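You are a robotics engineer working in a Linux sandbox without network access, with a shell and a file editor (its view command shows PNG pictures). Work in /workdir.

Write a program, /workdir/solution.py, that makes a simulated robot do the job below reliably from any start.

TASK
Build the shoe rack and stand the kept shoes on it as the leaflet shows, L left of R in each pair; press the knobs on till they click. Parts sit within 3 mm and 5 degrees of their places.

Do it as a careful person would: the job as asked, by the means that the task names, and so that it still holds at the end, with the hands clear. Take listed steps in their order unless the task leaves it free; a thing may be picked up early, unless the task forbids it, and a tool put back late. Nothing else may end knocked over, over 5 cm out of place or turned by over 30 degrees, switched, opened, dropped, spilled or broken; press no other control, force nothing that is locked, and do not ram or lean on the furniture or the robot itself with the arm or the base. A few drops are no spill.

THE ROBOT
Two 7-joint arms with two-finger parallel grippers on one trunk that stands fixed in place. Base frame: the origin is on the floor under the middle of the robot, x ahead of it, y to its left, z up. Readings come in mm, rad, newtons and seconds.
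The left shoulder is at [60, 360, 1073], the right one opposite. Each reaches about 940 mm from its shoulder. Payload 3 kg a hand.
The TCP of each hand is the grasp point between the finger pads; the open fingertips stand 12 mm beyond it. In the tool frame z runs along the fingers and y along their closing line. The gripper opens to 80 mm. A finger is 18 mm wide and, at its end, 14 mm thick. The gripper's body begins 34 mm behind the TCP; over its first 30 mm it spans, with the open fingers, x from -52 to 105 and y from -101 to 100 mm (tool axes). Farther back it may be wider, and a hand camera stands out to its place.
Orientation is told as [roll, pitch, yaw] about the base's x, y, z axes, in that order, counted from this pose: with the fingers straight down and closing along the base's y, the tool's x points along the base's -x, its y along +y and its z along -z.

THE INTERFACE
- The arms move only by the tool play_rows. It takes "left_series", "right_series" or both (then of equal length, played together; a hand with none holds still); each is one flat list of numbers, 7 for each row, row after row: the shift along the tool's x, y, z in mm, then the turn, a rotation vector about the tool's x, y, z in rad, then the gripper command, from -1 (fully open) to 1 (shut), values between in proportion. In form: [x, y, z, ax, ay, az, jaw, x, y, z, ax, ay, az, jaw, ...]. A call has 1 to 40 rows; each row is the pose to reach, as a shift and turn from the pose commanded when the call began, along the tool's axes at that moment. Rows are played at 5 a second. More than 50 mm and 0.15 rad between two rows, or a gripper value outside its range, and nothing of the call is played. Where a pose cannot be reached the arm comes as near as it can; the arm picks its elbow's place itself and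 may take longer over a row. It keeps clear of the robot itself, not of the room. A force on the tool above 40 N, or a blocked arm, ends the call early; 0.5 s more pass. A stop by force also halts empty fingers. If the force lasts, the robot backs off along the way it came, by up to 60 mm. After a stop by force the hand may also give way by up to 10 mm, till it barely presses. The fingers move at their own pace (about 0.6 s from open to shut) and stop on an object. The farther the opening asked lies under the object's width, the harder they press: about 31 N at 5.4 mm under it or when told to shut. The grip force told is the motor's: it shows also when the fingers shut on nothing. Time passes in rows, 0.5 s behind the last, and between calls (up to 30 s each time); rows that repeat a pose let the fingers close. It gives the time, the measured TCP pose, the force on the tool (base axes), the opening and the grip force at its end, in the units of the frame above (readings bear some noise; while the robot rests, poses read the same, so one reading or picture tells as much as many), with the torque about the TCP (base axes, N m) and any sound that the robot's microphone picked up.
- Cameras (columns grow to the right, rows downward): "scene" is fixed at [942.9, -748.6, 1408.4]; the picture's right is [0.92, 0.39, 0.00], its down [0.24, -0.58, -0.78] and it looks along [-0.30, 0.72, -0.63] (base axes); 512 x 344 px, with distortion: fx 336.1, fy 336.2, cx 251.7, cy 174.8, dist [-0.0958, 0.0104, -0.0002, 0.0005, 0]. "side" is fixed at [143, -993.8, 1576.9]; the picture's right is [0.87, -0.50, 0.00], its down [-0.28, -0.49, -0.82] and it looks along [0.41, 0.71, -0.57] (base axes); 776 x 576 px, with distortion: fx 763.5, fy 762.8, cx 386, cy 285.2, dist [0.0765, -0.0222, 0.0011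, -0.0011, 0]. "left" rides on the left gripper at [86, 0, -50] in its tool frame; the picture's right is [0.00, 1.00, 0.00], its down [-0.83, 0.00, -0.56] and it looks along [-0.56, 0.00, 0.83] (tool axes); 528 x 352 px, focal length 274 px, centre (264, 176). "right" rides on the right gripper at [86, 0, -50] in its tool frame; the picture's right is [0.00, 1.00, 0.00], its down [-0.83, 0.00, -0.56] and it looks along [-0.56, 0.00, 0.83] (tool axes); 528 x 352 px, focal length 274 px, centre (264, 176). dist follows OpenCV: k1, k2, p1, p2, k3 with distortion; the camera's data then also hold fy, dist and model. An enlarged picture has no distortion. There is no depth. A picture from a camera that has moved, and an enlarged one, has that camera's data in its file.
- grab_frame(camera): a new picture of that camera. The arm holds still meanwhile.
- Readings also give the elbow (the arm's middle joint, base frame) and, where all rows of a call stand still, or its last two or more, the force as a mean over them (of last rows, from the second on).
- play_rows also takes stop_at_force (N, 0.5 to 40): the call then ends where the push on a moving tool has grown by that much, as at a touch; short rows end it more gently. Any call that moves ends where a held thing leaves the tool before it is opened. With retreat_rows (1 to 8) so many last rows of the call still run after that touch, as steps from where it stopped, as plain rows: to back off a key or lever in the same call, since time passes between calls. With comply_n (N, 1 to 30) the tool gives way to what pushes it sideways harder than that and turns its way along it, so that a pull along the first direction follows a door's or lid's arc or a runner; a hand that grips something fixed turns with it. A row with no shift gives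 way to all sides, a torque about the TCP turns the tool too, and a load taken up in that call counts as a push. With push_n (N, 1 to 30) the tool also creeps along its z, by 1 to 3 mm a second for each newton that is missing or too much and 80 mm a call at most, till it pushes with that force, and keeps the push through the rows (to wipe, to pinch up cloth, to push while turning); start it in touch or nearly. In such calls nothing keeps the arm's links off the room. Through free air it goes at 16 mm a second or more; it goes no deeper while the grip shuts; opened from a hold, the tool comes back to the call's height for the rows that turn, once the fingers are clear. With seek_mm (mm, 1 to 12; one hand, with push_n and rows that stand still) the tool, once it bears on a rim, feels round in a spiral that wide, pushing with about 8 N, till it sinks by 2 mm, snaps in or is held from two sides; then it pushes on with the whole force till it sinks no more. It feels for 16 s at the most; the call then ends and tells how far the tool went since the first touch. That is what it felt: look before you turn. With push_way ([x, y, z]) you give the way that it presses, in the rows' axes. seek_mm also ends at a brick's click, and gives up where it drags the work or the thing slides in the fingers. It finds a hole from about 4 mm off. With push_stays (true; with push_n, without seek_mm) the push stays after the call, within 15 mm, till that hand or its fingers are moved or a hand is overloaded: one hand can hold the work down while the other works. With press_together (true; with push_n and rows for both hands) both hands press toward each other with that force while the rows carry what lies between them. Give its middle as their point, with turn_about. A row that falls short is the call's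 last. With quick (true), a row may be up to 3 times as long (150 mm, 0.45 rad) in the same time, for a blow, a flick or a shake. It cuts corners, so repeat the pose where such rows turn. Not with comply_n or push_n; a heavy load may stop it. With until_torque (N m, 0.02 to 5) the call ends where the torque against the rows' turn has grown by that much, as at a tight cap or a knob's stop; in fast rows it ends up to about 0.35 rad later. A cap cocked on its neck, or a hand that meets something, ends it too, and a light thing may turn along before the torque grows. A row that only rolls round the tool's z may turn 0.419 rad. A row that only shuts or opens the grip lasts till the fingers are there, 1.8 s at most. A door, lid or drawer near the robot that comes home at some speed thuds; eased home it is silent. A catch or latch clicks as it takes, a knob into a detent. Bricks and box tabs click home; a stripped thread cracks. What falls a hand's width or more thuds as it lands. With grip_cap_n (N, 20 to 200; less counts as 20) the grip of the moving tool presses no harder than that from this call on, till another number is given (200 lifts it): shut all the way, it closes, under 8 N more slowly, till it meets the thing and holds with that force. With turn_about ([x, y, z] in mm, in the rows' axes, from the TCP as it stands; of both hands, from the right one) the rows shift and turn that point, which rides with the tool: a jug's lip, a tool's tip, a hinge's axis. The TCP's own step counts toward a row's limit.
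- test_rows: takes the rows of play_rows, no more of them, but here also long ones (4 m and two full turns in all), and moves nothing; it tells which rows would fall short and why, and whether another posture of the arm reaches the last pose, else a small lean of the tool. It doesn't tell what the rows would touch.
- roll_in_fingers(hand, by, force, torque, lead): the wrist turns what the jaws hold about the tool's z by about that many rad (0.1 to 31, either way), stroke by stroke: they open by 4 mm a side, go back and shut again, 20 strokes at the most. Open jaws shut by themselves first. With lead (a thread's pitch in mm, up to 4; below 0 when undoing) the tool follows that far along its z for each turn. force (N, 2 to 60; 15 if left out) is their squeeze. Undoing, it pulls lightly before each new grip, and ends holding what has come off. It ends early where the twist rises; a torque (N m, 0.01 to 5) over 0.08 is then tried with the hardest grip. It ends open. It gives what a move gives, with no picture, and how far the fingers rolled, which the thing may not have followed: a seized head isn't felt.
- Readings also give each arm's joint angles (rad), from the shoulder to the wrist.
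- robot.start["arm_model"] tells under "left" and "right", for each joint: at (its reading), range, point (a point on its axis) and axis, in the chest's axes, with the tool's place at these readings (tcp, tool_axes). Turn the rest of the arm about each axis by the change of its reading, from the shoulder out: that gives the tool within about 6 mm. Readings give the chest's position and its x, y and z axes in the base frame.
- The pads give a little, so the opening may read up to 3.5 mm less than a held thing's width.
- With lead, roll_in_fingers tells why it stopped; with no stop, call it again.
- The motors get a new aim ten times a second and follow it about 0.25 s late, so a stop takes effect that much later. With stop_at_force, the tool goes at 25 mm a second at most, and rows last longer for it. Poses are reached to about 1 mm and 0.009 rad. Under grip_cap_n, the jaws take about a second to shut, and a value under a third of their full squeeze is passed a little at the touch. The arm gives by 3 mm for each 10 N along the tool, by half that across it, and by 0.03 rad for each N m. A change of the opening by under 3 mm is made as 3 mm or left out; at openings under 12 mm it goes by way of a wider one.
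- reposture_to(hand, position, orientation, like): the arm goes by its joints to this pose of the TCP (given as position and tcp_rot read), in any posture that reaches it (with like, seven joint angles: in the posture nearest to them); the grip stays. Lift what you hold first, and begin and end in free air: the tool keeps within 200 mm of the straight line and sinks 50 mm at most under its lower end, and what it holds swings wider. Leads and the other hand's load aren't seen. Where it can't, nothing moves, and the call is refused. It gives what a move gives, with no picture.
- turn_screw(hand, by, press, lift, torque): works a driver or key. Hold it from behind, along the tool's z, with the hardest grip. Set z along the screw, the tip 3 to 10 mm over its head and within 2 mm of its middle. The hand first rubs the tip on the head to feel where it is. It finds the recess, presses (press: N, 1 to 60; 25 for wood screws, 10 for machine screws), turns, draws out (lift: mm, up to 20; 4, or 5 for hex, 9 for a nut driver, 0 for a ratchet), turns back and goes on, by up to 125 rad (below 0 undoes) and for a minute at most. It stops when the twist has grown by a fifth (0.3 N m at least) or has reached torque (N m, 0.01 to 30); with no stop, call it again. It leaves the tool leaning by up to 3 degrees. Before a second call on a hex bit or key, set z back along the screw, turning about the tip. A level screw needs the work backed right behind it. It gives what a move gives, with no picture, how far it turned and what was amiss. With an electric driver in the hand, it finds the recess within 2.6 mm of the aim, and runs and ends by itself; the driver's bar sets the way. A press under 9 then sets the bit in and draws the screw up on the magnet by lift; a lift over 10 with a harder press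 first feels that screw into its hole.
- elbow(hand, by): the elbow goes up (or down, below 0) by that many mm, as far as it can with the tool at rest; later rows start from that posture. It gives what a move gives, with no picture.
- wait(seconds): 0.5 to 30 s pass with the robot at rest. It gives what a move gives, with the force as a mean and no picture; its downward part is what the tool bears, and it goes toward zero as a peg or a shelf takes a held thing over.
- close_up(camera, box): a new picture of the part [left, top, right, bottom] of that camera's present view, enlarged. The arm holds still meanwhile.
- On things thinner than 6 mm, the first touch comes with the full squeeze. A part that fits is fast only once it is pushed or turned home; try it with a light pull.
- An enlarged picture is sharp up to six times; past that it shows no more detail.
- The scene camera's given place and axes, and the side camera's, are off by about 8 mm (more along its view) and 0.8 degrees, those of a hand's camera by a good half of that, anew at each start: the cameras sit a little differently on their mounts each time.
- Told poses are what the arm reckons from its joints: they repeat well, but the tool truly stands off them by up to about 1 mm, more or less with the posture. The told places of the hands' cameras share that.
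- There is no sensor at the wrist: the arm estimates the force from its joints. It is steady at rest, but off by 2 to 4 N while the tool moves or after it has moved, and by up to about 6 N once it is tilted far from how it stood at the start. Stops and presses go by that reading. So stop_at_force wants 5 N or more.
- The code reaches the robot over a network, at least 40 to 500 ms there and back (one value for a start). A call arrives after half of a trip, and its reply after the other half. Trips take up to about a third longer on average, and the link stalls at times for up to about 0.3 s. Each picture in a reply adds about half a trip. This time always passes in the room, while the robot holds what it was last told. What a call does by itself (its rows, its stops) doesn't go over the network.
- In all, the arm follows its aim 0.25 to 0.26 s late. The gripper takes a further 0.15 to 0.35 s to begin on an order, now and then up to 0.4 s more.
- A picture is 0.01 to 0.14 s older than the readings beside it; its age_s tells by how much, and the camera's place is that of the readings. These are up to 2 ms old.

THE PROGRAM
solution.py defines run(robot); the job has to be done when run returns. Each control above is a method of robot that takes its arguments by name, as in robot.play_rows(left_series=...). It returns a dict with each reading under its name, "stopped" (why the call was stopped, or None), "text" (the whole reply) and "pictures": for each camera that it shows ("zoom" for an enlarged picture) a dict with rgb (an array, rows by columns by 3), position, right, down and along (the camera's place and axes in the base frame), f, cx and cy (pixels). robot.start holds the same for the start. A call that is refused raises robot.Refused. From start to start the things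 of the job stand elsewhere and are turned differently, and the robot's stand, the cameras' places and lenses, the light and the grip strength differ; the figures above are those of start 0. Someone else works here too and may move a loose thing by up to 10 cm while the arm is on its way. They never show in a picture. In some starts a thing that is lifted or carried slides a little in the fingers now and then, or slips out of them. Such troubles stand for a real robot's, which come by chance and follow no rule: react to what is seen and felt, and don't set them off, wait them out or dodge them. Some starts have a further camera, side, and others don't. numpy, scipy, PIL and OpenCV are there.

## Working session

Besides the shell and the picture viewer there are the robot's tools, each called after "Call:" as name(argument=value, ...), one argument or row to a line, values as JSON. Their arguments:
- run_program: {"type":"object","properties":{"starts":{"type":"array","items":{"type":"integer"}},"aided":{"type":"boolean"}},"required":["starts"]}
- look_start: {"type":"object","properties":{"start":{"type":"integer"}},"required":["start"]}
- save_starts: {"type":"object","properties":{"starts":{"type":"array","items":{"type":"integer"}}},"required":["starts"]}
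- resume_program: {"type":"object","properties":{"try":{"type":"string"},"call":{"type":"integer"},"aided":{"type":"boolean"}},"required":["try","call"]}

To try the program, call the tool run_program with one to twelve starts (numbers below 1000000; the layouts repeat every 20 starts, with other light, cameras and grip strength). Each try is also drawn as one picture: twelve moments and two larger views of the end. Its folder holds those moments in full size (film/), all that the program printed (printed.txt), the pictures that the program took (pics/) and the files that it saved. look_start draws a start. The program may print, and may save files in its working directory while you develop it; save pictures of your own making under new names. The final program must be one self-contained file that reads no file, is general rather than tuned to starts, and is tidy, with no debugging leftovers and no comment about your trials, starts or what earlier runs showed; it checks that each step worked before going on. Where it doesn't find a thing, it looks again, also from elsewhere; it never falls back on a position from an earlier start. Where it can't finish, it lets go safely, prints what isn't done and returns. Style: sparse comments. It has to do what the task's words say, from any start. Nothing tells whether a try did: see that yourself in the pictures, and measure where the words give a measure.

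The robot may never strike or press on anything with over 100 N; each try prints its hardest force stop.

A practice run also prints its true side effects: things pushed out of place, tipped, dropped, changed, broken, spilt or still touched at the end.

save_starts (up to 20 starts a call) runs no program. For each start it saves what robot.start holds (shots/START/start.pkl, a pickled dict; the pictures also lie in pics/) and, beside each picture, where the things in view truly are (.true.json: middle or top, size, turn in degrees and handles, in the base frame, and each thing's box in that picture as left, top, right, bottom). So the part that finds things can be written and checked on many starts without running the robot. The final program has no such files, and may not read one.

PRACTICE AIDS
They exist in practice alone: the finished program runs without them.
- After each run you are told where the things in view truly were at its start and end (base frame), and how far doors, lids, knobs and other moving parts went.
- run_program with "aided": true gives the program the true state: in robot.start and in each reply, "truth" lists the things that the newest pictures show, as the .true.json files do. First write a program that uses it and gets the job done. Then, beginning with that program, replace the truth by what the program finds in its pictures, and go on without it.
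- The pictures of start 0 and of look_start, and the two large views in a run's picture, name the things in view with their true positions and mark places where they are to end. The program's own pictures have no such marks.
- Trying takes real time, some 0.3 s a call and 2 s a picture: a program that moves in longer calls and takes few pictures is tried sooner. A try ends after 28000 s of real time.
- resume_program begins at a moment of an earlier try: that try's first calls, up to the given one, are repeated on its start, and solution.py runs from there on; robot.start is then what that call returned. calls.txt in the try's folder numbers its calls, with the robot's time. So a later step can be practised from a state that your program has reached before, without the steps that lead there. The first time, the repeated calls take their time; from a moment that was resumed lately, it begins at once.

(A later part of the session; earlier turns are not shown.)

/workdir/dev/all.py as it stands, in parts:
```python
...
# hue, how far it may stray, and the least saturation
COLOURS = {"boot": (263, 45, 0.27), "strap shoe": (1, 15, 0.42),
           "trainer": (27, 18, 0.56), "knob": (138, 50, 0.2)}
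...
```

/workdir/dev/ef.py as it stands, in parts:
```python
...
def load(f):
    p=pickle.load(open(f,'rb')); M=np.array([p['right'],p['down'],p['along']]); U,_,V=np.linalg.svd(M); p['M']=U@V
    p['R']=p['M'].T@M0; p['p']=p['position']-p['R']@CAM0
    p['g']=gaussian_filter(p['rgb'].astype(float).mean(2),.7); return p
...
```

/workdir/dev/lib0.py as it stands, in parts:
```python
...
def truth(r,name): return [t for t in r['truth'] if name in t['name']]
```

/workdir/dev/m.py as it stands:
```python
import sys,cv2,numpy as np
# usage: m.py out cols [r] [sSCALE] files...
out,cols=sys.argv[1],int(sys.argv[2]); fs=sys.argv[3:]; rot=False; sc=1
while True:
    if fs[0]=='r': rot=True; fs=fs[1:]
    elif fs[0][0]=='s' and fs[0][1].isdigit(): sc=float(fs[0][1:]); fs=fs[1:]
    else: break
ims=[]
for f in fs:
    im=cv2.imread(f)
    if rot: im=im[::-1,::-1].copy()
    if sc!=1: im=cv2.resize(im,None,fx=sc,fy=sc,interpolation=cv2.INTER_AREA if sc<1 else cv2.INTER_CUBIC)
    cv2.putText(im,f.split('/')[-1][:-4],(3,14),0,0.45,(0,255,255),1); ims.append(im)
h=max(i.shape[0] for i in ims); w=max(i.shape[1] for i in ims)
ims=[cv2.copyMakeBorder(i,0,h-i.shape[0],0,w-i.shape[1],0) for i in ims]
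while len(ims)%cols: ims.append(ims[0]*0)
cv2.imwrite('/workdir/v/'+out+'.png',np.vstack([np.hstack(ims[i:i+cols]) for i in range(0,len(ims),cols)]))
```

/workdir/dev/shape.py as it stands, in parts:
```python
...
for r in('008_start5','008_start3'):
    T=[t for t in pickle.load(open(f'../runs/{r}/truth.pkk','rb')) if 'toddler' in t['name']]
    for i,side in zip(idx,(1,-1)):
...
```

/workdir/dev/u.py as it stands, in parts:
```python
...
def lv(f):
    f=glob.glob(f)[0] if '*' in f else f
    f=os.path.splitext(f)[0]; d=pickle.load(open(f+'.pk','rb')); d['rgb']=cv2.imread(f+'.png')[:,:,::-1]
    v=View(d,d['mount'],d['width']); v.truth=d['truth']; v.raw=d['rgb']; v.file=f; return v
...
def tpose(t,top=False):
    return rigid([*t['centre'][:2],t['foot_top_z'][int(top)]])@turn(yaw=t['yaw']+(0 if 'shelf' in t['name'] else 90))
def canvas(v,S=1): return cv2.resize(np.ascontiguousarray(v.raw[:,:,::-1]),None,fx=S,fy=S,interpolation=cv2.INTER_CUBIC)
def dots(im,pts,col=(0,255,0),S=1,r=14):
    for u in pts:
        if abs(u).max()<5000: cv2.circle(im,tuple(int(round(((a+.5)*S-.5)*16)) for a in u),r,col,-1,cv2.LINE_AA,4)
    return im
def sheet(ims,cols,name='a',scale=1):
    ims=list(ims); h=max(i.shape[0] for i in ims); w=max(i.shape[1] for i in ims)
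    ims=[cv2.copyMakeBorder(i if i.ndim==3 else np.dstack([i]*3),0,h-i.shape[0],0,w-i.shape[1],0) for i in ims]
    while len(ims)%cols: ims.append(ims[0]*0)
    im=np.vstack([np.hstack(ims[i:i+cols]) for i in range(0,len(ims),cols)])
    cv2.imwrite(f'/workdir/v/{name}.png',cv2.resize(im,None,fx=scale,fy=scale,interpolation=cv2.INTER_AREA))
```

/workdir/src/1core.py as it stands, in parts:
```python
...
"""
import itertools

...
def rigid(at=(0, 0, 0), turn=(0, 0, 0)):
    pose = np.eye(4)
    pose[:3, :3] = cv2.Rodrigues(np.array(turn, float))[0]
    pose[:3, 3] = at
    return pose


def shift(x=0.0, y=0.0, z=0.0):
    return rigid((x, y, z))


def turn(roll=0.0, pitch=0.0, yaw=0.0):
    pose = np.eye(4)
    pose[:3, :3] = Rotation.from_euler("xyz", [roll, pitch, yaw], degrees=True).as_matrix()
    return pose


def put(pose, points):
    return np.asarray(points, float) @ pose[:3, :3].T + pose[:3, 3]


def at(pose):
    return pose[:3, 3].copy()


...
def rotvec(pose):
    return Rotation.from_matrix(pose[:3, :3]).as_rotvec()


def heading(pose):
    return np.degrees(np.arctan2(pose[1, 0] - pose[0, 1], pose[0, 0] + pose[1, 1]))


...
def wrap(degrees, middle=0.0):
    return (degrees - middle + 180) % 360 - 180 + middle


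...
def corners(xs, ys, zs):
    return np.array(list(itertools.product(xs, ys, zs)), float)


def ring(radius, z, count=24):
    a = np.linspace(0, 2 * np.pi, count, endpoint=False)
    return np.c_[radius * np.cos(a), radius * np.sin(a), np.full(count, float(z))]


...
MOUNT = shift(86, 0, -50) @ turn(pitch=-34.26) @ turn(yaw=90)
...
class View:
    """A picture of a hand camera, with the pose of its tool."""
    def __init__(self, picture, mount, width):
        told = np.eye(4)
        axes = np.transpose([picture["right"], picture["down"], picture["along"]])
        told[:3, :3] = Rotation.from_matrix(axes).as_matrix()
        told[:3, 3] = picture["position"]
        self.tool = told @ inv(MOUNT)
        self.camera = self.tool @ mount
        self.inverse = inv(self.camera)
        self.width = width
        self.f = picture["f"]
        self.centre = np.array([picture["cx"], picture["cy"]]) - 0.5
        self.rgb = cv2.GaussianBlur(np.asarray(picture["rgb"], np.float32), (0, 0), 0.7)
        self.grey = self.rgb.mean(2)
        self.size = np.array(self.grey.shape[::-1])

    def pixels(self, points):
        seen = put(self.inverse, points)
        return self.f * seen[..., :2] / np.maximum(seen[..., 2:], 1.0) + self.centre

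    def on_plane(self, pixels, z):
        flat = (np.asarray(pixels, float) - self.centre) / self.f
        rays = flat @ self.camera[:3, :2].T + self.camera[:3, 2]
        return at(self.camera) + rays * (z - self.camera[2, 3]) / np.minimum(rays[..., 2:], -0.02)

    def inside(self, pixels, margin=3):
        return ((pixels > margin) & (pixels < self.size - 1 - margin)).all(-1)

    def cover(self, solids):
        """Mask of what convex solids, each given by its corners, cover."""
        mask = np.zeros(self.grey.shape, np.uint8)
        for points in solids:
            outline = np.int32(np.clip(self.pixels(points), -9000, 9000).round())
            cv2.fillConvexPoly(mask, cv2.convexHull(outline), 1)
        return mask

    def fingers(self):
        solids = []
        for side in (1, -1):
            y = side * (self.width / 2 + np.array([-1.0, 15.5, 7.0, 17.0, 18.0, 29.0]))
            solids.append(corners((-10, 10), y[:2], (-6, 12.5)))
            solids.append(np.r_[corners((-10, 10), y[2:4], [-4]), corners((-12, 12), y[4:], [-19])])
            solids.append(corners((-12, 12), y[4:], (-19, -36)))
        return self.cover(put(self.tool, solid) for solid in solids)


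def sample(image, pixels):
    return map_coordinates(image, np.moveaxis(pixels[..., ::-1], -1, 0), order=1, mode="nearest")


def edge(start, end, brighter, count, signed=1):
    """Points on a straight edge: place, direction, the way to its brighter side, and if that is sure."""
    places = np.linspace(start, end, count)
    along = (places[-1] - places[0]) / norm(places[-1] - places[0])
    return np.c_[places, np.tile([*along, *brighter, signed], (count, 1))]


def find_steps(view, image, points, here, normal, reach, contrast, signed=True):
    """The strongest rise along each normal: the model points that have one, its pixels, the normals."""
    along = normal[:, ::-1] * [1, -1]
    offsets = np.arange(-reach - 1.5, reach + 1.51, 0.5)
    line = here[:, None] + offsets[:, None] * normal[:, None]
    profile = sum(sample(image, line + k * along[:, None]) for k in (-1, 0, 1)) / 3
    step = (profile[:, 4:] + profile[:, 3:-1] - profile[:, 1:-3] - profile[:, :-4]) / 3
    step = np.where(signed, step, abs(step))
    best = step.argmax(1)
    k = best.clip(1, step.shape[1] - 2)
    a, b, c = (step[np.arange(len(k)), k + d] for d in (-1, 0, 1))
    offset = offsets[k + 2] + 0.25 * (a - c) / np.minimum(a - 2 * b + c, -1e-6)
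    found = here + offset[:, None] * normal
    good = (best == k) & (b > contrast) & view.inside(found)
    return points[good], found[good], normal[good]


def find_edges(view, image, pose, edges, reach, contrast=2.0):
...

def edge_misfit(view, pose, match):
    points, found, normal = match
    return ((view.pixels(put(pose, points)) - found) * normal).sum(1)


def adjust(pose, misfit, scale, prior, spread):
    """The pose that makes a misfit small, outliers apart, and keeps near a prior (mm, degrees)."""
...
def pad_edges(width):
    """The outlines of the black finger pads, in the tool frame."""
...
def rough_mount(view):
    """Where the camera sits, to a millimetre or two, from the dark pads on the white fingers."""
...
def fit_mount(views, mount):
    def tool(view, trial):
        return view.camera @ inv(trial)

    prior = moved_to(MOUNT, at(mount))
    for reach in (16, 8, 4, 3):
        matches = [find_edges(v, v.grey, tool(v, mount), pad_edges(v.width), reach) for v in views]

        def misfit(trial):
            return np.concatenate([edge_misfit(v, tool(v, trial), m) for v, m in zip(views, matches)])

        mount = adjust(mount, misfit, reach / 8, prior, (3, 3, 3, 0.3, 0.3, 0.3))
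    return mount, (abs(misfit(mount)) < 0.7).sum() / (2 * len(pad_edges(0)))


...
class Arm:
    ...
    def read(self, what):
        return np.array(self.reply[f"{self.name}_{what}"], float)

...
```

```bash
cd /workdir/dev && cat > cal.py <<'E'
from u import *
ims=[]
for r in sorted(glob.glob('../runs/'+(sys.argv[1] if len(sys.argv)>1 else '00[89]')+'_*')):
  for k in(1,5):
    v0=lv(f'{r}/v{k:03d}*.png'); m=rough_mount(v0); V=[]
    for j in(1,2,3):
        f=glob.glob(f'{r}/v{k+j:03d}*.pk')[0]; d=pickle.load(open(f,'rb')); d['rgb']=cv2.imread(f[:-2]+'png')[:,:,::-1]; v=View(d,m,d['width']); v.raw=d['rgb']; V.append(v)
    m2,sh=fit_mount(V,m)
    print(r[-8:],k,at(m)-at(MOUNT),at(m2)-at(MOUNT),np.degrees(rotvec(inv(MOUNT)@m2)),round(sh,2))
    if sh<.7:
        for v in V:
            T=v.camera@inv(m2); mt=find_edges(v,v.grey,T,pad_edges(v.width),3)
            ims.append(dots(dots(canvas(v),v.pixels(put(T,pad_edges(v.width)[:,:3]))),mt[1],(0,0,255)))
if ims: sheet(ims[:9],3)
E
python cal.py; cd ..; python dev/m.py b 6 r s0.5 runs/009_start{20,29,31}/v*{Ls,post,knob}*.png runs/009_start{20,29}/v*shoe*.png
```

```text
8_start3 1 [-4. -1. -3.] [-4.77 -1.53 -2.52] [-0.06  0.13 -0.44] 0.79
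8_start3 5 [ 2. -3. -4.] [ 1.52 -2.61 -3.72] [-0.01 -0.23  0.15] 0.78
8_start5 1 [-3. -1.  1.] [-4.16 -1.64  1.05] [0.33 0.34 0.28] 0.93
8_start5 5 [-3. -1.  9.] [-3.11 -1.42  8.95] [-0.15  0.16  0.1 ] 0.67
_start20 1 [-5.  3.  6.] [-4.75  3.15  5.39] [ 0.16  0.01 -0.22] 0.91
_start20 5 [-6. -1.  7.] [-6.46 -1.27  6.15] [ 0.59 -0.08 -0.  ] 0.76
_start22 1 [-1.  5. -1.] [-1.6   5.01 -0.3 ] [-0.   -0.24  0.01] 0.9
_start22 5 [-7.  1.  7.] [-7.38  0.46  7.05] [0.42 0.19 0.03] 0.69
_start29 1 [-3. -3. 12.] [-2.85 -2.5  11.63] [-0.61 -0.1  -0.03] 0.41
_start29 5 [ 5. -1.  5.] [ 5.22 -1.36  4.81] [-0.25 -0.27 -0.44] 0.52
_start31 1 [ 1. -2.  1.] [ 0.11 -1.17  0.51] [ 0.66 -0.6  -0.17] 0.84
_start31 5 [ 1. -1.  1.] [-0.13 -0.71  1.3 ] [0.26 0.2  0.72] 0.86
_start37 1 [-5.  6.  5.] [-6.13  5.52  5.16] [ 0.07  0.03 -0.13] 0.84
_start37 5 [ 2.  1. -3.] [ 2.98  1.5  -2.35] [-0.48 -0.52 -0.19] 0.79
_start39 1 [ 5.  2. -5.] [ 4.35  2.6  -4.89] [-0.07 -0.07  0.31] 0.73
_start39 5 [-1.  0.  2.] [-1.81 -1.26  1.41] [ 0.56  0.4  -0.08] 0.71
```

View /workdir/v/a.png

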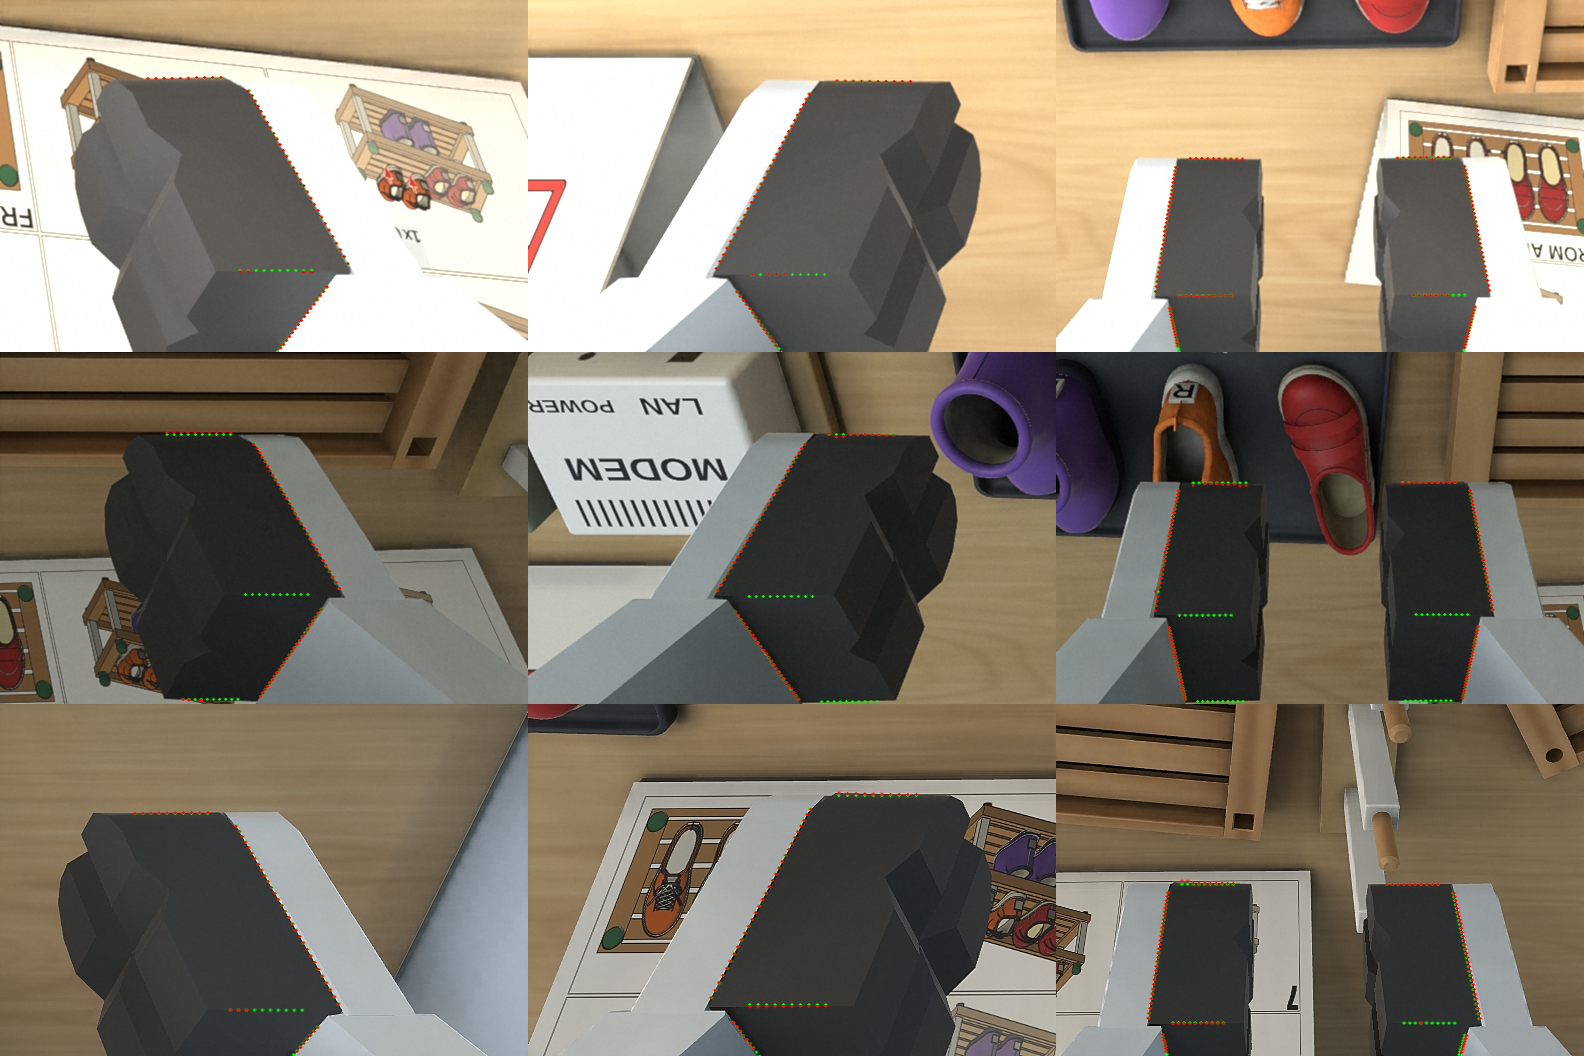

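View /workdir/v/b.png

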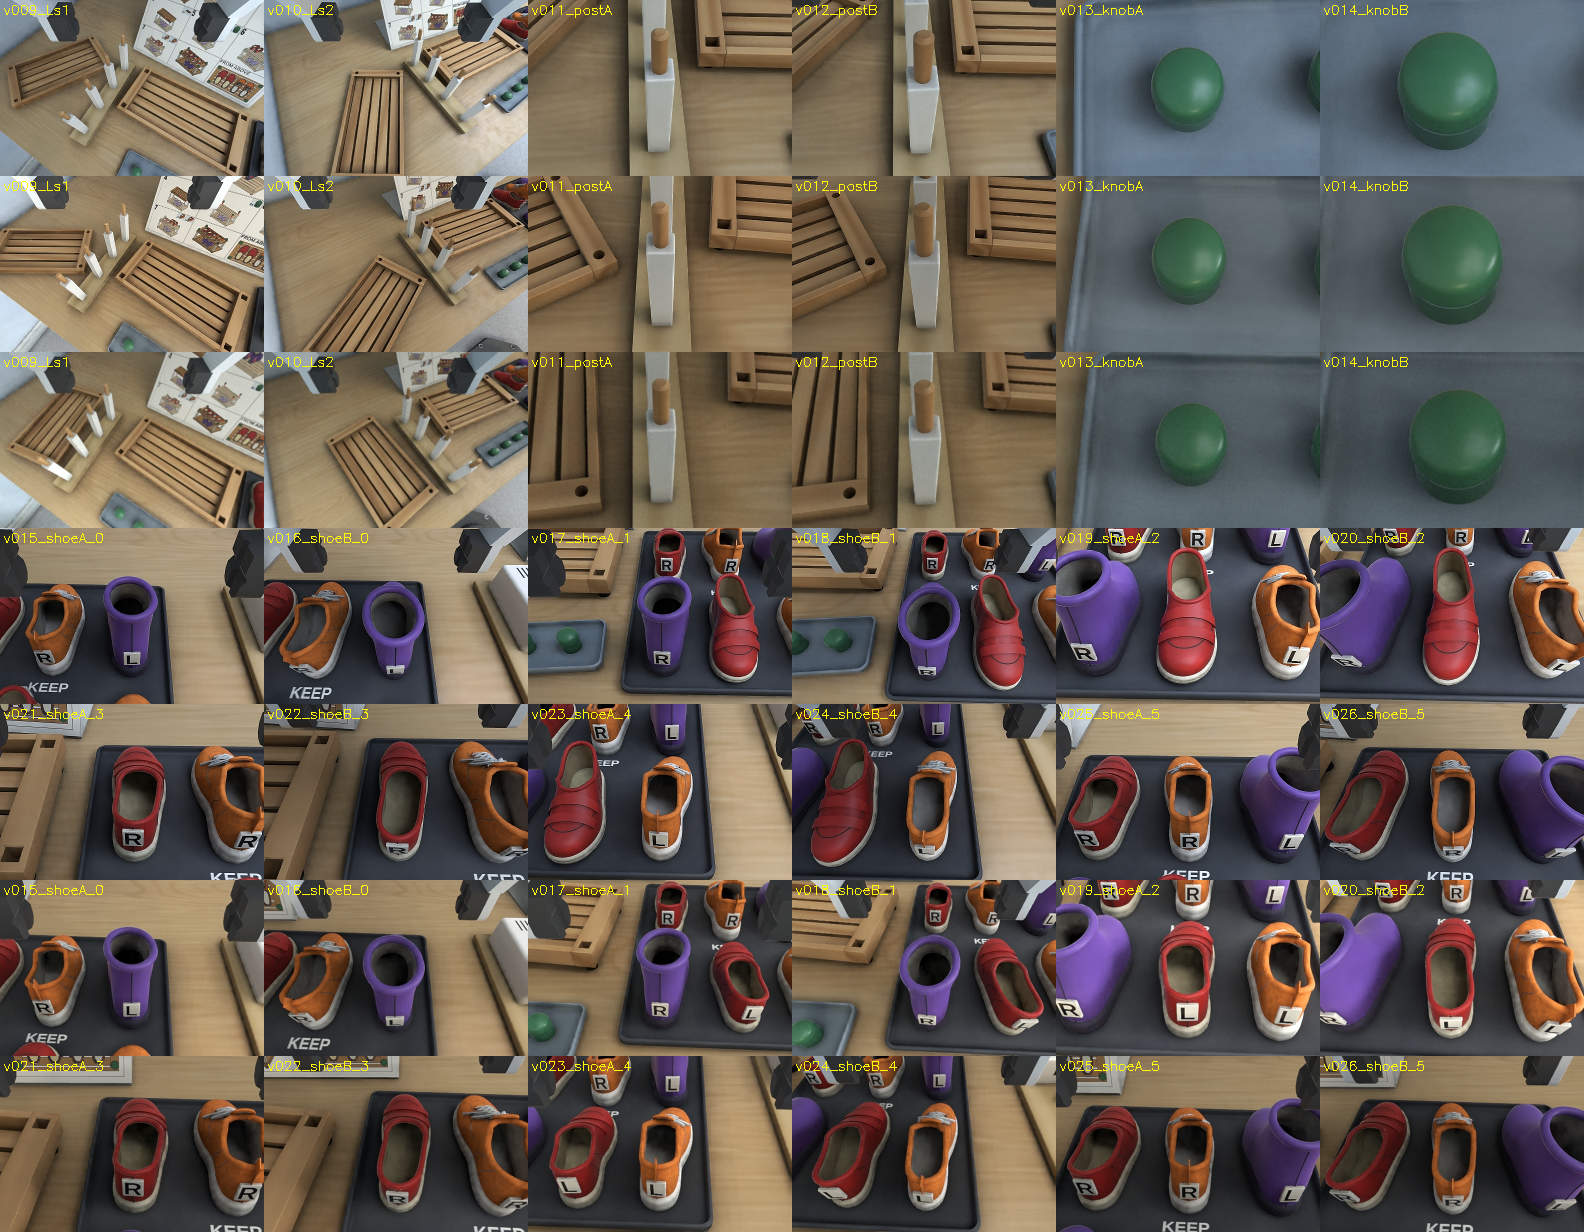

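```bash
cd /workdir && python - <<'E'
import re
s=open('src/1core.py').read()
# view: cached finger mask, scene snapshot
s=s.replace('''        self.size = np.array(self.grey.shape[::-1])

    def pixels''','''        self.size = np.array(self.grey.shape[::-1])
        self.scene = {}
        self.images = {}

    def scale(self, place):
        """Pixels to the millimetre at a place."""
        return self.f / max(put(self.inverse, place)[2], 60.0)

    def pixels''')
s=s.replace('''    def fingers(self):
        solids = []''','''    @functools.cached_property
    def fingers(self):
        solids = []''')
s=s.replace('''        return self.cover(put(self.tool, solid) for solid in solids)
''','''        return cv2.dilate(self.cover(put(self.tool, solid) for solid in solids), np.ones((7, 7), np.uint8))

    def shows(self, pixels):
        return self.inside(pixels, 5) & (sample(self.fingers, pixels) == 0)
''')
s=s.replace('import itertools','import functools\nimport itertools')
a=s.index('def find_steps'); b=s.index('def edge_misfit')
s=s[:a]+'''def across(view, pose, edges):
    """For each edge point, the direction in the picture that leads over the edge to its brighter side."""
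    here = view.pixels(put(pose, edges[:, :3]))
    along = view.pixels(put(pose, edges[:, :3] + 0.1 * edges[:, 3:6])) - here
    normal = along[:, ::-1] * [1, -1] / (norm(along, axis=1, keepdims=True) + 1e-9)
    brighter = view.pixels(put(pose, edges[:, :3] + 0.1 * edges[:, 6:9])) - here
    return normal * np.sign((brighter * normal).sum(1, keepdims=True))


def find_edges(view, image, pose, edges, reach, contrast):
    """The strongest rise near each edge point: the points that have one, its pixels, the normals."""
    here, normal = view.pixels(put(pose, edges[:, :3])), across(view, pose, edges)
    along = normal[:, ::-1] * [1, -1]
    offsets = np.arange(-reach - 1.5, reach + 1.51, 0.5)
    line = here[:, None] + offsets[:, None] * normal[:, None]
    profile = sum(sample(image, line + k * along[:, None]) for k in (-1, 0, 1)) / 3
    step = (profile[:, 4:] + profile[:, 3:-1] - profile[:, 1:-3] - profile[:, :-4]) / 3
    step = np.where(edges[:, 9:] > 0, step, abs(step))
    best = step.argmax(1)
    k = best.clip(1, step.shape[1] - 2)
    a, b, c = (step[np.arange(len(k)), k + d] for d in (-1, 0, 1))
    offset = offsets[k + 2] + 0.25 * (a - c) / np.minimum(a - 2 * b + c, -1e-6)
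    found = here + offset[:, None] * normal
    good = (best == k) & (b > contrast) & view.inside(found)
    return edges[good, :3], found[good], normal[good]


'''+s[b:]
s=s.replace('''pad_edges(v.width), reach) for v in views]''','''pad_edges(v.width), reach, 1.5) for v in views]''')
s=s.replace('''    return mount, (abs(misfit(mount)) < 0.7).sum() / (2 * len(pad_edges(0)))''','''    shown = sum(v.inside(v.pixels(put(tool(v, mount), pad_edges(v.width)[:, :3]))).sum() for v in views)
    return mount, (abs(misfit(mount)) < 0.7).sum() / max(shown, 100)''')
open('src/1core.py','w').write(s)
E
cat > src/2see.py <<'E'


# ---------------------------------------------------------------- things

def box(xs, ys, zs):
    return np.sort(np.transpose([xs, ys, zs]).astype(float), axis=0)


def peaks(score, radius, count):
    """Indices of the highest separate maxima."""
    score = score.copy()
    for _ in range(count):
        i, j = np.unravel_index(score.argmax(), score.shape)
        yield i, j
        score[max(i - radius, 0):i + radius, max(j - radius, 0):j + radius] = -np.inf


class Thing:
    """A part or a shoe, with the pose in which it was last seen."""
    contrast = 0.025

    def __init__(self):
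        self.pose = None

    @functools.cached_property
    def bounds(self):
        return corners(*zip(np.min(self.boxes, (0, 1)), np.max(self.boxes, (0, 1))))

    @functools.cached_property
    def surface(self):
        return np.vstack([corners(*(np.linspace(a, b, int((b - a) / 14) + 2) for a, b in solid.T))
                          for solid in self.boxes])

    def hides(self, pose, eye, points):
        eye, points = put(inv(pose), eye), put(inv(pose), points)
        length = norm(points - eye, axis=1)
        rays = (points - eye + 1e-7) / length[:, None]
        times = (np.array(self.boxes)[:, :, None] - eye) / rays
        enter, leave = times.min(1).max(-1), times.max(1).min(-1)
        return ((enter < leave) & (leave > 0) & (enter < length - 4)).any(0)

    def image(self, view):
        """The picture, worked so that this kind of thing stands out."""
        if self.kind not in view.images:
            view.images[self.kind] = self.enhance(view)
        return view.images[self.kind]


class Frame(Thing):
    """A slatted frame; the origin is the middle of its top and y runs along the slats."""
    CORNERS = np.array([(68, -147, 0), (68, 147, 0), (-68, -147, 0), (-68, 147, 0)], float)
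    SLATS = -12.5
    contrast = 0.04
    boxes = [box((-83, 83), (-159, 159), (-22, -13.5)),
             *(box((74 * s, 83 * s), (-159, 159), (-22, -0.5)) for s in (1, -1)),
             *(box((-83, 83), (134 * s, 159 * s), (-22, -0.5)) for s in (1, -1))]

    def enhance(self, view):
        return np.log(view.grey + 30)

    @functools.cached_property
    def gaps(self):
        return np.vstack([edge((s * x, -127, self.SLATS), (s * x, 127, self.SLATS), (s * way, 0, 0), 24)
                          for s in (1, -1) for x, way in ((12, -1), (17, 1), (41, -1), (46, 1))])

    def edges(self, view, pose):
        return np.vstack([self.gaps, *(self.hole + np.r_[corner, np.zeros(7)] for corner in self.CORNERS)])

    def guesses(self, view, floor):
        step, z = 3.0, floor + self.height
        origin = view.on_plane(view.centre, z) - [480, 480, 9]
        cells = np.arange(320) * step
        pixels = view.pixels(origin + np.stack([*np.meshgrid(cells, cells, indexing="ij"), np.zeros((320, 320))], -1))
        flat = sample(self.image(view), pixels)
        dark = np.minimum(cv2.morphologyEx(flat, cv2.MORPH_BLACKHAT, np.ones((7, 7))), 0.6) * view.shows(pixels)
        x, y = abs(np.mgrid[-62:63, -62:63] * step)
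        pattern = (abs(abs(x - 29) - 14.5) < 3) * (y < 134) + 3.0 * (np.hypot(x - 68, y - 147) < 7)
        within = (x < 80) & (y < 157)
        pattern = np.float32(within * (pattern - pattern[within].mean()))
        yaws = np.arange(-90, 90, 2.5)
        scores = np.array([cv2.filter2D(dark, -1, cv2.warpAffine(
            pattern, cv2.getRotationMatrix2D((62, 62), yaw, 1), (125, 125))) for yaw in yaws])
        for i, j in peaks(scores.max(0), 45, 3):
            yield shift(origin[0] + i * step, origin[1] + j * step, z) @ turn(yaw=yaws[scores[:, i, j].argmax()])


class Base(Frame):
    kind, height = "base", 34.0
    hole = np.vstack([edge((*(7 * u + 4.5 * u[::-1]), -1.5), (*(7 * u - 4.5 * u[::-1]), -1.5), (*u, 0), 8)
                      for u in np.array([(1, 0), (0, 1), (-1, 0), (0, -1)])])


class Shelf(Frame):
    kind, height = "shelf", 22.0
    hole = np.c_[ring(5.85, -0.5, 32), np.roll(ring(1, 0, 32), 8, 0), ring(1, 0, 32), np.ones(32)]


class Post(Thing):
    """The origin is at the shoulder over the square tenon; z runs up to the round dowel."""
    kind, contrast = "post", 0.015
    BODY, TIP = 105.0, 137.5
    boxes = [box((-6, 6), (-6, 6), (-16, 0)), box((-9, 9), (-9, 9), (0, BODY)), box((-5, 5), (-5, 5), (BODY, TIP))]

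    def enhance(self, view):
        return view.rgb.min(2) / (view.rgb[..., 0] + 30)

    def edges(self, view, pose):
        """The outline of the white body, whose edges are rounded."""
        eye, axes, rounding = put(inv(pose), at(view.camera)), np.eye(3), 1.0
        half = np.array([9, 9, self.BODY / 2]) - rounding
        edges = [np.zeros((0, 10))]
        for k, a, b in itertools.product(range(3), (1, -1), (1, -1)):
            first, second = a * axes[k - 1], b * axes[k - 2]
            middle = half * (first + second) + [0, 0, self.BODY / 2]
            out = np.cross(axes[k], middle - eye)
            out *= np.sign(out @ (first + second)) / norm(out)
            if min(out @ first, out @ second) >= 0:
                middle, span = middle + rounding * out, axes[k] * (half - 1.5)
                edges.append(edge(middle - span, middle + span, -out, 24 if k == 2 else 10))
        return np.vstack(edges)

    def guesses(self, view, floor):
        cells = np.arange(-330, 331, 3.0)
        feet = view.on_plane(view.centre, floor) + corners(cells, cells, [0])
        aside = np.cross(feet - at(view.camera), [0, 0, 1])
        aside *= 18 / (norm(aside, axis=1, keepdims=True) + 1e-9)

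        def pale(heights, offset=0.0):
            return np.array([sample(self.image(view), view.pixels(feet + offset + [0, 0, z])) for z in heights])

        heights = np.linspace(0, 90, 7)
        body = pale(heights)
        score = np.minimum(body - np.maximum(pale(heights, aside), pale(heights, -aside)), 0.15).mean(0)
        score += 0.5 * np.minimum(body.min(0) - pale((116, 124, 132)).max(0), 0.15)
        score[~view.shows(view.pixels(feet)) | ~view.shows(view.pixels(feet + [0, 0, 125]))] = -1
        for i, j in peaks(score.reshape(len(cells), -1), 8, 6):
            if score[i * len(cells) + j] > 0.05:
                yield rigid(feet[i * len(cells) + j])


class Coloured(Thing):
    """A thing known by its colour and by its shape, which is a stack of rings."""

    def enhance(self, view):
        hue, stray, _ = self.colour
        hsv = cv2.cvtColor(view.rgb / 255, cv2.COLOR_RGB2HSV)
        near = np.clip(2.5 * (1 - abs(wrap(hsv[..., 0] - hue)) / stray), 0, 1)
        return near * hsv[..., 1] * hsv[..., 2] / (hsv[..., 2] + 0.03)

    def silhouette(self, view, pose):
        world = put(pose, self.rings)
        return view.cover(np.r_[a, b] for a, b in zip(world, world[1:]))

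    def edges(self, view, pose):
        soft = cv2.GaussianBlur(np.float32(self.silhouette(view, pose)), (0, 0), 2.5)
        points = self.rings.reshape(-1, 3)
        here = view.pixels(put(pose, points))
        depth = sample(soft, here)
        keep = np.flatnonzero((depth < 0.7) & view.inside(here))
        keep = keep[np.argsort(depth[keep])]
        cell = np.clip(4 * view.scale(at(pose)), 3, 8)
        keep = keep[np.unique(here[keep] // cell @ [1, 1000], return_index=True)[1]]
        inward = np.transpose([sample(slope, here[keep]) for slope in np.gradient(soft)[::-1]])
        axes = (inv(pose) @ view.camera)[:3, :2].T
        return np.c_[points[keep], inward[:, ::-1] * [1, -1] @ axes, inward @ axes, np.ones(len(keep))]

    def pattern(self, view, pose):
        return self.silhouette(view, pose)

    def guesses(self, view, floor):
        mask = np.clip((self.image(view) - self.colour[2]) / 0.12 + 0.5, 0, 1) * (1 - view.fingers)
        middle = self.bounds.mean(0)
        size = np.ptp(self.bounds, axis=0)[1] * view.scale(view.on_plane(view.centre, floor))
        dense = cv2.GaussianBlur(mask, (0, 0), size / 3)
        for i, j in peaks(dense, int(size), self.tries):
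            if dense[i, j] < 0.25:
                break
            place = view.on_plane([j, i], floor + middle[2]) - [0, 0, middle[2]]
            fits = [self.slide(view, mask, rigid(place) @ turn(yaw=yaw)) for yaw in self.yaws]
            score, pose = max(fits, key=lambda fit: fit[0])
            if score > 0.4:
                yield pose

    def slide(self, view, mask, pose):
        """Shifts the pose to where the thing best covers a mask."""
        middle = put(pose, self.bounds.mean(0))
        pixel, scale = view.pixels(middle), view.scale(middle)
        shape = self.pattern(view, pose)
        band = cv2.dilate(shape, np.ones((3, 3), np.uint8), iterations=int(6 * scale) + 1)
        if shape.sum() < 30:
            return 0.0, pose
        x, y, w, h = cv2.boundingRect(band)
        play = int(0.4 * np.ptp(self.bounds) * scale)
        near = np.pad(mask, play)[y:y + h + 2 * play, x:x + w + 2 * play]
        weights = np.float32(2.0 * shape - band)[y:y + h, x:x + w] / int(shape.sum())
        _, score, _, corner = cv2.minMaxLoc(cv2.matchTemplate(np.float32(near), weights, cv2.TM_CCORR))
        return score, rigid(view.on_plane(pixel + corner - play, middle[2]) - middle) @ pose


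class Knob(Coloured):
    """The origin is the middle of its underside."""
    kind, colour, yaws, tries = "knob", (138, 50, 0.22), [0], 8
    boxes = [box((-11.5, 11.5), (-11.5, 11.5), (0, 25))]
    rings = np.array([ring(r, z, 72) for r, z in
                      ((11.7, 0), (11.7, 4), (11.7, 8), (11.7, 12), (12.5, 15), (12.5, 18),
                       (12.2, 20.5), (11, 22.6), (8.5, 24.1), (4.5, 24.9))])


class Shoe(Coloured):
    """The origin is the middle of the sole, the toe lies along x; side is 1 for L and -1 for R."""
    yaws, tries = range(0, 360, 15), 6
    # hue, how far it may stray, least saturation
    COLOURS = {"boot": (263, 45, 0.27), "strap shoe": (1, 15, 0.42), "trainer": (27, 18, 0.56)}
    # Slices of a left upper: height, heel end, toe end, half width at either end, bend, roundness, rise of the ends
    SLICES = {
        "boot": [[11.3, -63.1, 64.4, 20.3, 30.3, 4.2, 0.64, 1.0], [20.0, -63.0, 65.2, 20.7, 28.2, 4.3, 0.64, 0.9],
                 [27.9, -62.6, 61.0, 21.4, 23.7, 3.6, 0.68, -0.8], [35.7, -63.2, 33.9, 22.7, 18.0, 1.0, 0.63, -1.5],
                 [46.9, -62.5, 10.9, 21.7, 17.9, -1.3, 0.82, -1.2], [59.9, -61.2, -3.5, 20.9, 19.3, -1.5, 0.97, -0.4],
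                 [73.4, -60.9, -8.6, 20.5, 19.6, -1.7, 1.0, 0.1], [77.5, -63.3, -7.2, 23.6, 23.8, -1.9, 1.0, 0.2],
                 [80.3, -61.9, -6.5, 22.4, 23.4, -2.6, 0.98, 0.5]],
        "strap shoe": [[9.2, -64.2, 64.5, 18.5, 27.4, 3.8, 0.62, 2.9], [18.5, -63.3, 63.7, 18.6, 28.9, 3.9, 0.77, 2.7],
                       [25.8, -63.0, 52.8, 18.5, 24.3, 2.5, 0.76, 0.4], [32.5, -63.1, 27.8, 18.6, 18.9, 0.3, 0.71, 0.7],
                       [41.4, -63.8, 2.7, 17.9, 18.6, -2.3, 0.55, 3.4]],
        "trainer": [[11.5, -63.5, 64.6, 17.4, 27.6, 4.1, 0.71, 3.2], [20.4, -63.1, 64.1, 17.0, 25.1, 4.3, 0.67, 2.5],
                    [27.5, -63.0, 54.0, 17.5, 20.7, 2.9, 0.73, 0.1], [36.1, -63.6, 28.6, 18.2, 15.6, 1.7, 0.72, 0.2],
                    [46.8, -63.1, -0.4, 18.1, 18.6, -0.3, 0.64, 9.6]]}

    def __init__(self, kind):
        super().__init__()
        self.kind, self.colour, self.side = kind, self.COLOURS[kind], 0
        collar = self.rings[-1].max(0)
        self.boxes = [box((-66, 0), (-collar[1], collar[1]), (0, collar[2])), box((0, 66), (-26, 26), (0, 33))]

    @property
    def rings(self):
        slices = np.array(self.SLICES[self.kind])
        steps = np.arange(0, len(slices) - 0.99, 1 / 3)
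        z, heel, toe, back, front, bend, power, rise = (
            np.interp(steps, np.arange(len(slices)), column)[:, None] for column in slices.T)
        a = np.linspace(0, 2 * np.pi, 120, endpoint=False) + 0.02
        s = np.sign(np.cos(a)) * abs(np.cos(a)) ** power
        t = (s + 1) / 2
        y = (back + (front - back) * t * t * (3 - 2 * t)) * np.sin(a) - self.side * bend * t ** 3
        return np.stack([heel + (toe - heel) * t, y, z + rise * s ** 4], -1)

    @functools.cached_property
    def surface(self):
        rings = self.rings[::3, ::4]
        return np.r_[rings[0] * [1.04, 1.04, 0], rings.reshape(-1, 3)]

    def pattern(self, view, pose):
        collar = self.rings[-1]
        opening = put(pose, 0.8 * collar + 0.2 * collar.mean(0))
        return self.silhouette(view, pose) & (1 - view.cover([opening]))

    def tag(self, view):
        y, z = np.meshgrid(np.arange(14, -14, -0.5), np.arange(45, 5, -0.5))
        return sample(view.rgb[..., 1], view.pixels(put(self.pose, np.stack([0 * y - 65, y, z], -1))))


RESTING = (20, 20, 0.3, 0.1, 0.1, 15)


def fit(parts, views, spread=RESTING, reach=6.0):
    """Fits things that move as one, given with their poses, to pictures.

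    Returns the first one's pose and the share of the edges in sight that were found there.
    """
    prior = pose = next(iter(parts.values()))
    offsets = {thing: inv(prior) @ place for thing, place in parts.items()}
    for reach in (reach, 0.6 * reach, 0.3 * reach, 1.2):
        matches, shown = [], 0
        for view, (thing, offset) in itertools.product(views, offsets.items()):
            edges = thing.edges(view, pose @ offset)
            world = put(pose @ offset, edges[:, :3])
            keep = view.shows(view.pixels(world))
            for other, place in {**view.scene, **{part: pose @ offsets[part] for part in parts}}.items():
                if other is not thing or isinstance(thing, Frame):
                    keep &= ~other.hides(place, at(view.camera), world)
            if keep.any():
                scale = view.scale(world[keep].mean(0))
                found = find_edges(view, thing.image(view), pose @ offset, edges[keep],
                                   max(reach * scale, 2.5), thing.contrast)
                matches.append((view, offset, found, max(scale, 1.0)))
                shown += keep.sum()
        if sum(len(found[0]) for _, _, found, _ in matches) < 10:
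            return prior, 0.0

        def misfit(trial):
            return np.concatenate([edge_misfit(view, trial @ offset, found) / scale
                                   for view, offset, found, scale in matches])

        pose = adjust(pose, misfit, reach / 3, prior, spread)
    return pose, (abs(misfit(pose)) < 1).sum() / shown
E
cat > dev/t1.py <<'E'
from u import *
import time
runs=sorted(glob.glob('../runs/00[89]_*'))
which=sys.argv[1]
for r in runs:
    T=pickle.load(open(r+'/truth.pkk','rb'))
    for f in sorted(glob.glob(r+'/v00[15]_*.png')+glob.glob(r+'/v*Ls*.png')):
        v=lv(f); t0=time.time()
        th={'base':Base,'shelf':Shelf,'post':Post,'knob':Knob}.get(which,lambda:Shoe(which))()
        TT=[tpose(t,which in('base','shelf')) for t in T if t['name'].endswith(which)]
        floor={'base':740,'shelf':740,'post':762}.get(which,744); o=[]
        for g in th.guesses(v,floor):
            p,sh=fit({th:g},[v]); t=min(TT,key=lambda t:norm(at(t)-at(p))); d=at(p)-at(t); a=wrap(heading(p)-heading(t))
            if which in('base','shelf'): a=wrap(2*a)/2
            o.append(f'[{d[0]:.1f} {d[1]:.1f} {a:.1f} s{sh:.2f}]' if norm(d[:2])<12 else f'X{sh:.2f}')
        print(f[8:-4].replace('start','').replace('_calibrate',''),*o,f'{time.time()-t0:.1f}s')
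E
cd dev; (python t1.py base > /tmp/a; python t1.py post > /tmp/c) & python t1.py shelf > /tmp/b; wait; paste /tmp/a <(cut -d' ' -f2- /tmp/b); cat /tmp/c
```

```text
008_3/v001 [-10.7 1.2 -0.8 s0.85] X0.61 X0.36 0.7s	X0.91 [-7.4 -1.4 -0.6 s0.80] X0.33 0.5s
008_3/v005 [-2.9 3.0 -0.4 s0.88] X0.38 X0.46 0.7s	X0.83 X0.37 X0.48 0.5s
008_5/v001 [-0.8 -1.3 -0.1 s0.90] X0.78 X0.41 0.7s	X0.71 X0.79 X0.40 0.5s
008_5/v005 [1.7 4.2 -0.2 s0.85] X0.21 X0.68 0.7s	X0.67 X0.40 X0.17 0.5s
009_20/v001 [-0.2 -6.3 -0.3 s0.79] X0.66 X0.36 0.7s	X0.67 X0.70 X0.33 0.5s
009_20/v005 [5.4 3.9 0.1 s0.74] X0.22 X0.38 0.6s	X0.66 X0.27 X0.38 0.6s
009_20/v009_Ls1 [-0.2 -1.6 0.4 s0.95] X0.65 X0.38 0.7s	X0.74 [-0.7 -4.1 0.1 s0.89] X0.31 0.6s
009_20/v010_Ls2 X0.62 X0.71 X0.35 0.5s	[1.0 -1.7 0.2 s0.90] X0.77 X0.29 0.6s
009_22/v001 [-4.9 -3.4 -0.2 s0.88] X0.77 X0.37 0.5s	X0.84 [-5.0 -3.5 0.3 s0.86] X0.53 0.6s
009_22/v005 [0.2 -0.5 0.1 s0.84] X0.51 X0.38 0.5s	X0.63 X0.22 X0.42 0.6s
009_22/v009_Ls1 [-2.5 -1.6 -0.3 s0.88] X0.35 X0.40 0.5s	X0.80 [-2.3 -2.3 0.3 s0.88] X0.50 0.6s
009_22/v010_Ls2 X0.57 [-2.3 -1.9 -0.2 s0.75] X0.32 0.5s	X0.57 X0.72 X0.42 0.6s
009_29/v001 [2.6 2.2 -0.1 s0.80] X0.85 X0.44 0.5s	X0.68 [-0.7 5.5 0.3 s0.96] X0.53 0.5s
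009_29/v005 [8.3 3.7 -0.9 s0.87] X0.50 X0.39 0.6s	X0.80 X0.25 X0.41 0.6s
009_29/v009_Ls1 [1.1 -0.4 -0.2 s0.97] X0.62 X0.44 0.6s	X0.62 X0.74 X0.42 0.6s
009_29/v010_Ls2 [1.7 -3.6 -0.2 s0.81] X0.62 X0.38 0.6s	X0.74 [0.9 -2.6 0.3 s0.94] X0.24 0.6s
009_31/v001 X0.68 X0.71 X0.38 0.6s	[4.7 6.2 -0.1 s0.79] X0.89 X0.38 0.5s
009_31/v005 [-3.0 -0.6 1.0 s0.98] X0.30 X0.45 0.6s	X0.79 X0.37 X0.40 0.6s
009_31/v009_Ls1 [-2.1 -2.1 0.4 s0.82] X0.64 X0.39 0.6s	X0.79 [-2.0 -2.9 -0.5 s0.81] X0.51 0.6s
009_31/v010_Ls2 X0.60 [-1.6 2.2 0.5 s0.84] X0.22 0.6s	X0.56 X0.83 X0.30 0.5s
009_37/v001 X0.77 [-4.7 -7.9 -0.5 s0.93] X0.27 0.7s	[-4.4 -3.4 -0.4 s0.93] X0.63 X0.50 0.5s
009_37/v005 [-0.3 2.1 -0.7 s0.90] X0.31 X0.47 0.7s	X0.89 X0.16 X0.32 0.4s
009_37/v009_Ls1 [-1.1 -0.3 -0.3 s0.93] X0.48 X0.30 0.7s	X0.75 X0.57 X0.52 0.5s
009_37/v010_Ls2 X0.49 [-0.0 0.2 -0.3 s0.82] X0.39 0.7s	[-1.3 0.4 -0.2 s0.93] X0.80 X0.36 0.5s
009_39/v001 [-1.3 0.1 0.7 s0.91] X0.49 X0.19 0.7s	[-2.2 -4.6 0.6 s0.79] X0.96 X0.34 0.5s
009_39/v005 [1.9 -0.6 -0.1 s0.82] X0.40 X0.25 0.7s	X0.62 X0.40 X0.23 0.4s
009_39/v009_Ls1 [-0.8 -2.5 0.2 s0.92] X0.56 X0.38 0.7s	X0.77 X0.68 X0.50 0.5s
009_39/v010_Ls2 X0.54 [-2.3 -0.7 0.2 s0.90] X0.22 0.6s	[-1.4 0.2 0.4 s0.87] X0.74 X0.36 0.5s
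008_3/v001 [-7.6 2.7 2.6 s0.80] [-7.1 0.6 8.6 s0.88] [-8.7 1.1 8.6 s0.78] [-8.7 0.5 5.6 s0.67] X0.33 [-1.7 -1.2 11.4 s0.52] 0.4s
008_3/v005 X0.48 X0.25 X0.41 X0.35 X0.27 X0.30 0.4s
008_5/v001 [-2.4 -0.5 2.4 s0.85] [-1.9 0.2 -5.3 s0.90] X0.61 X0.65 [11.2 3.1 -11.4 s0.55] [-1.1 0.3 -5.6 s0.88] 0.4s
008_5/v005 X0.39 X0.22 X0.32 X0.25 X0.24 X0.35 0.5s
009_20/v001 [-0.5 -4.1 3.8 s0.85] [-8.7 -3.0 -1.0 s0.49] [3.5 -4.0 5.2 s0.51] X0.22 [-4.6 -6.3 10.2 s0.51] [-0.5 -4.1 3.8 s0.85] 0.4s
009_20/v005 X0.44 X0.25 X0.40 X0.24 X0.17 X0.30 0.5s
009_20/v009_Ls1 [0.1 -2.5 1.4 s0.94] [0.8 -1.7 2.3 s0.92] [0.3 -2.1 -1.5 s0.93] [0.2 -2.1 -5.2 s0.91] X0.11 [0.2 -2.1 -5.2 s0.91] 0.4s
009_20/v010_Ls2 [0.4 0.4 -1.5 s0.91] [0.3 -0.4 0.4 s0.70] [1.0 0.9 -0.4 s0.91] [0.1 0.3 -0.7 s0.94] X0.41 X0.20 0.4s
009_22/v001 [-3.9 -3.6 4.9 s0.89] X0.68 X0.59 X0.18 X0.20 X0.27 0.4s
009_22/v005 X0.38 X0.23 X0.16 X0.20 X0.26 X0.16 0.4s
009_22/v009_Ls1 [-1.3 -1.4 5.9 s0.92] [-1.5 -1.2 5.0 s0.92] [-1.9 -1.0 -1.7 s0.91] [-2.4 -1.5 -7.2 s0.91] [-2.4 -1.5 -7.1 s0.91] X0.06 0.4s
009_22/v010_Ls2 [-1.6 0.9 0.3 s0.76] [-1.7 0.7 3.5 s0.80] [-1.4 0.6 1.0 s0.92] [-1.4 -0.5 11.7 s0.68] X0.30 X0.34 0.4s
009_29/v001 [-0.8 3.9 -7.4 s0.83] [1.0 3.7 -5.4 s0.83] [-6.5 3.0 -1.0 s0.66] [7.3 4.1 -1.3 s0.72] [-4.6 3.0 -1.5 s0.58] X0.20 0.4s
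009_29/v005 X0.52 X0.28 X0.27 X0.33 X0.20 X0.17 0.4s
009_29/v009_Ls1 [1.2 -1.0 0.6 s0.94] [1.2 -0.7 2.9 s0.95] [1.1 0.2 -1.2 s0.92] [1.3 0.3 -4.1 s0.92] X0.15 [1.3 0.3 -4.1 s0.92] 0.4s
009_29/v010_Ls2 [1.7 -1.4 0.3 s0.95] [1.9 -1.7 -0.4 s0.92] [2.0 -1.0 0.0 s0.88] [-7.2 6.3 -12.0 s0.50] X0.39 X0.24 0.4s
009_31/v001 [3.9 6.2 -3.6 s0.89] [4.0 5.3 6.9 s0.84] [4.5 5.4 10.6 s0.81] [-6.8 6.5 2.2 s0.60] [5.1 4.9 9.3 s0.88] X0.30 0.4s
009_31/v005 X0.53 X0.39 X0.33 X0.38 X0.36 X0.33 0.4s
009_31/v009_Ls1 [0.5 -2.3 -8.9 s0.83] [-0.5 -2.2 9.3 s0.84] [-0.2 -1.6 7.0 s0.76] [-1.1 -2.9 -2.1 s0.80] [-0.5 -2.2 11.0 s0.83] [-1.1 -2.8 -2.1 s0.80] 0.4s
009_31/v010_Ls2 [0.4 1.1 0.2 s0.95] [0.1 1.3 -2.6 s0.93] [-0.2 1.5 -2.7 s0.89] [-0.9 1.1 4.6 s0.90] X0.27 X0.20 0.4s
009_37/v001 [-5.1 -5.8 3.2 s0.85] [-4.0 -5.9 3.3 s0.90] X0.77 X0.26 X0.22 [-5.2 -5.8 -2.2 s1.00] 0.4s
009_37/v005 X0.76 X0.33 X0.15 X0.26 X0.36 X0.26 0.5s
009_37/v009_Ls1 X0.56 [1.0 7.7 8.4 s0.56] [-1.0 -0.7 1.9 s0.91] [-1.4 -0.5 -0.4 s0.91] [-1.8 -0.2 -2.0 s0.91] X0.26 0.4s
009_37/v010_Ls2 [0.8 1.2 -0.4 s0.93] [0.1 1.5 -2.1 s0.92] [-0.5 1.7 0.3 s0.88] [-0.8 1.7 2.0 s0.76] X0.48 X0.36 0.4s
009_39/v001 [0.1 -1.3 2.0 s0.92] [-0.4 -1.8 4.6 s0.92] [-2.2 -1.0 4.5 s0.78] [-3.7 -1.3 3.6 s0.56] X0.56 X0.43 0.4s
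009_39/v005 X0.26 X0.31 X0.10 X0.18 X0.23 X0.00 0.4s
009_39/v009_Ls1 X0.57 [0.3 -2.3 4.2 s0.93] [-0.3 -1.9 -1.6 s0.92] [-1.0 -2.5 -6.3 s0.92] [1.0 7.7 9.9 s0.57] X0.06 0.4s
009_39/v010_Ls2 [-1.5 1.2 -3.7 s0.93] [-0.7 0.7 -2.5 s0.94] [-1.4 1.4 -3.3 s0.85] [-2.0 0.9 -1.0 s0.80] X0.31 X0.32 0.4s
```

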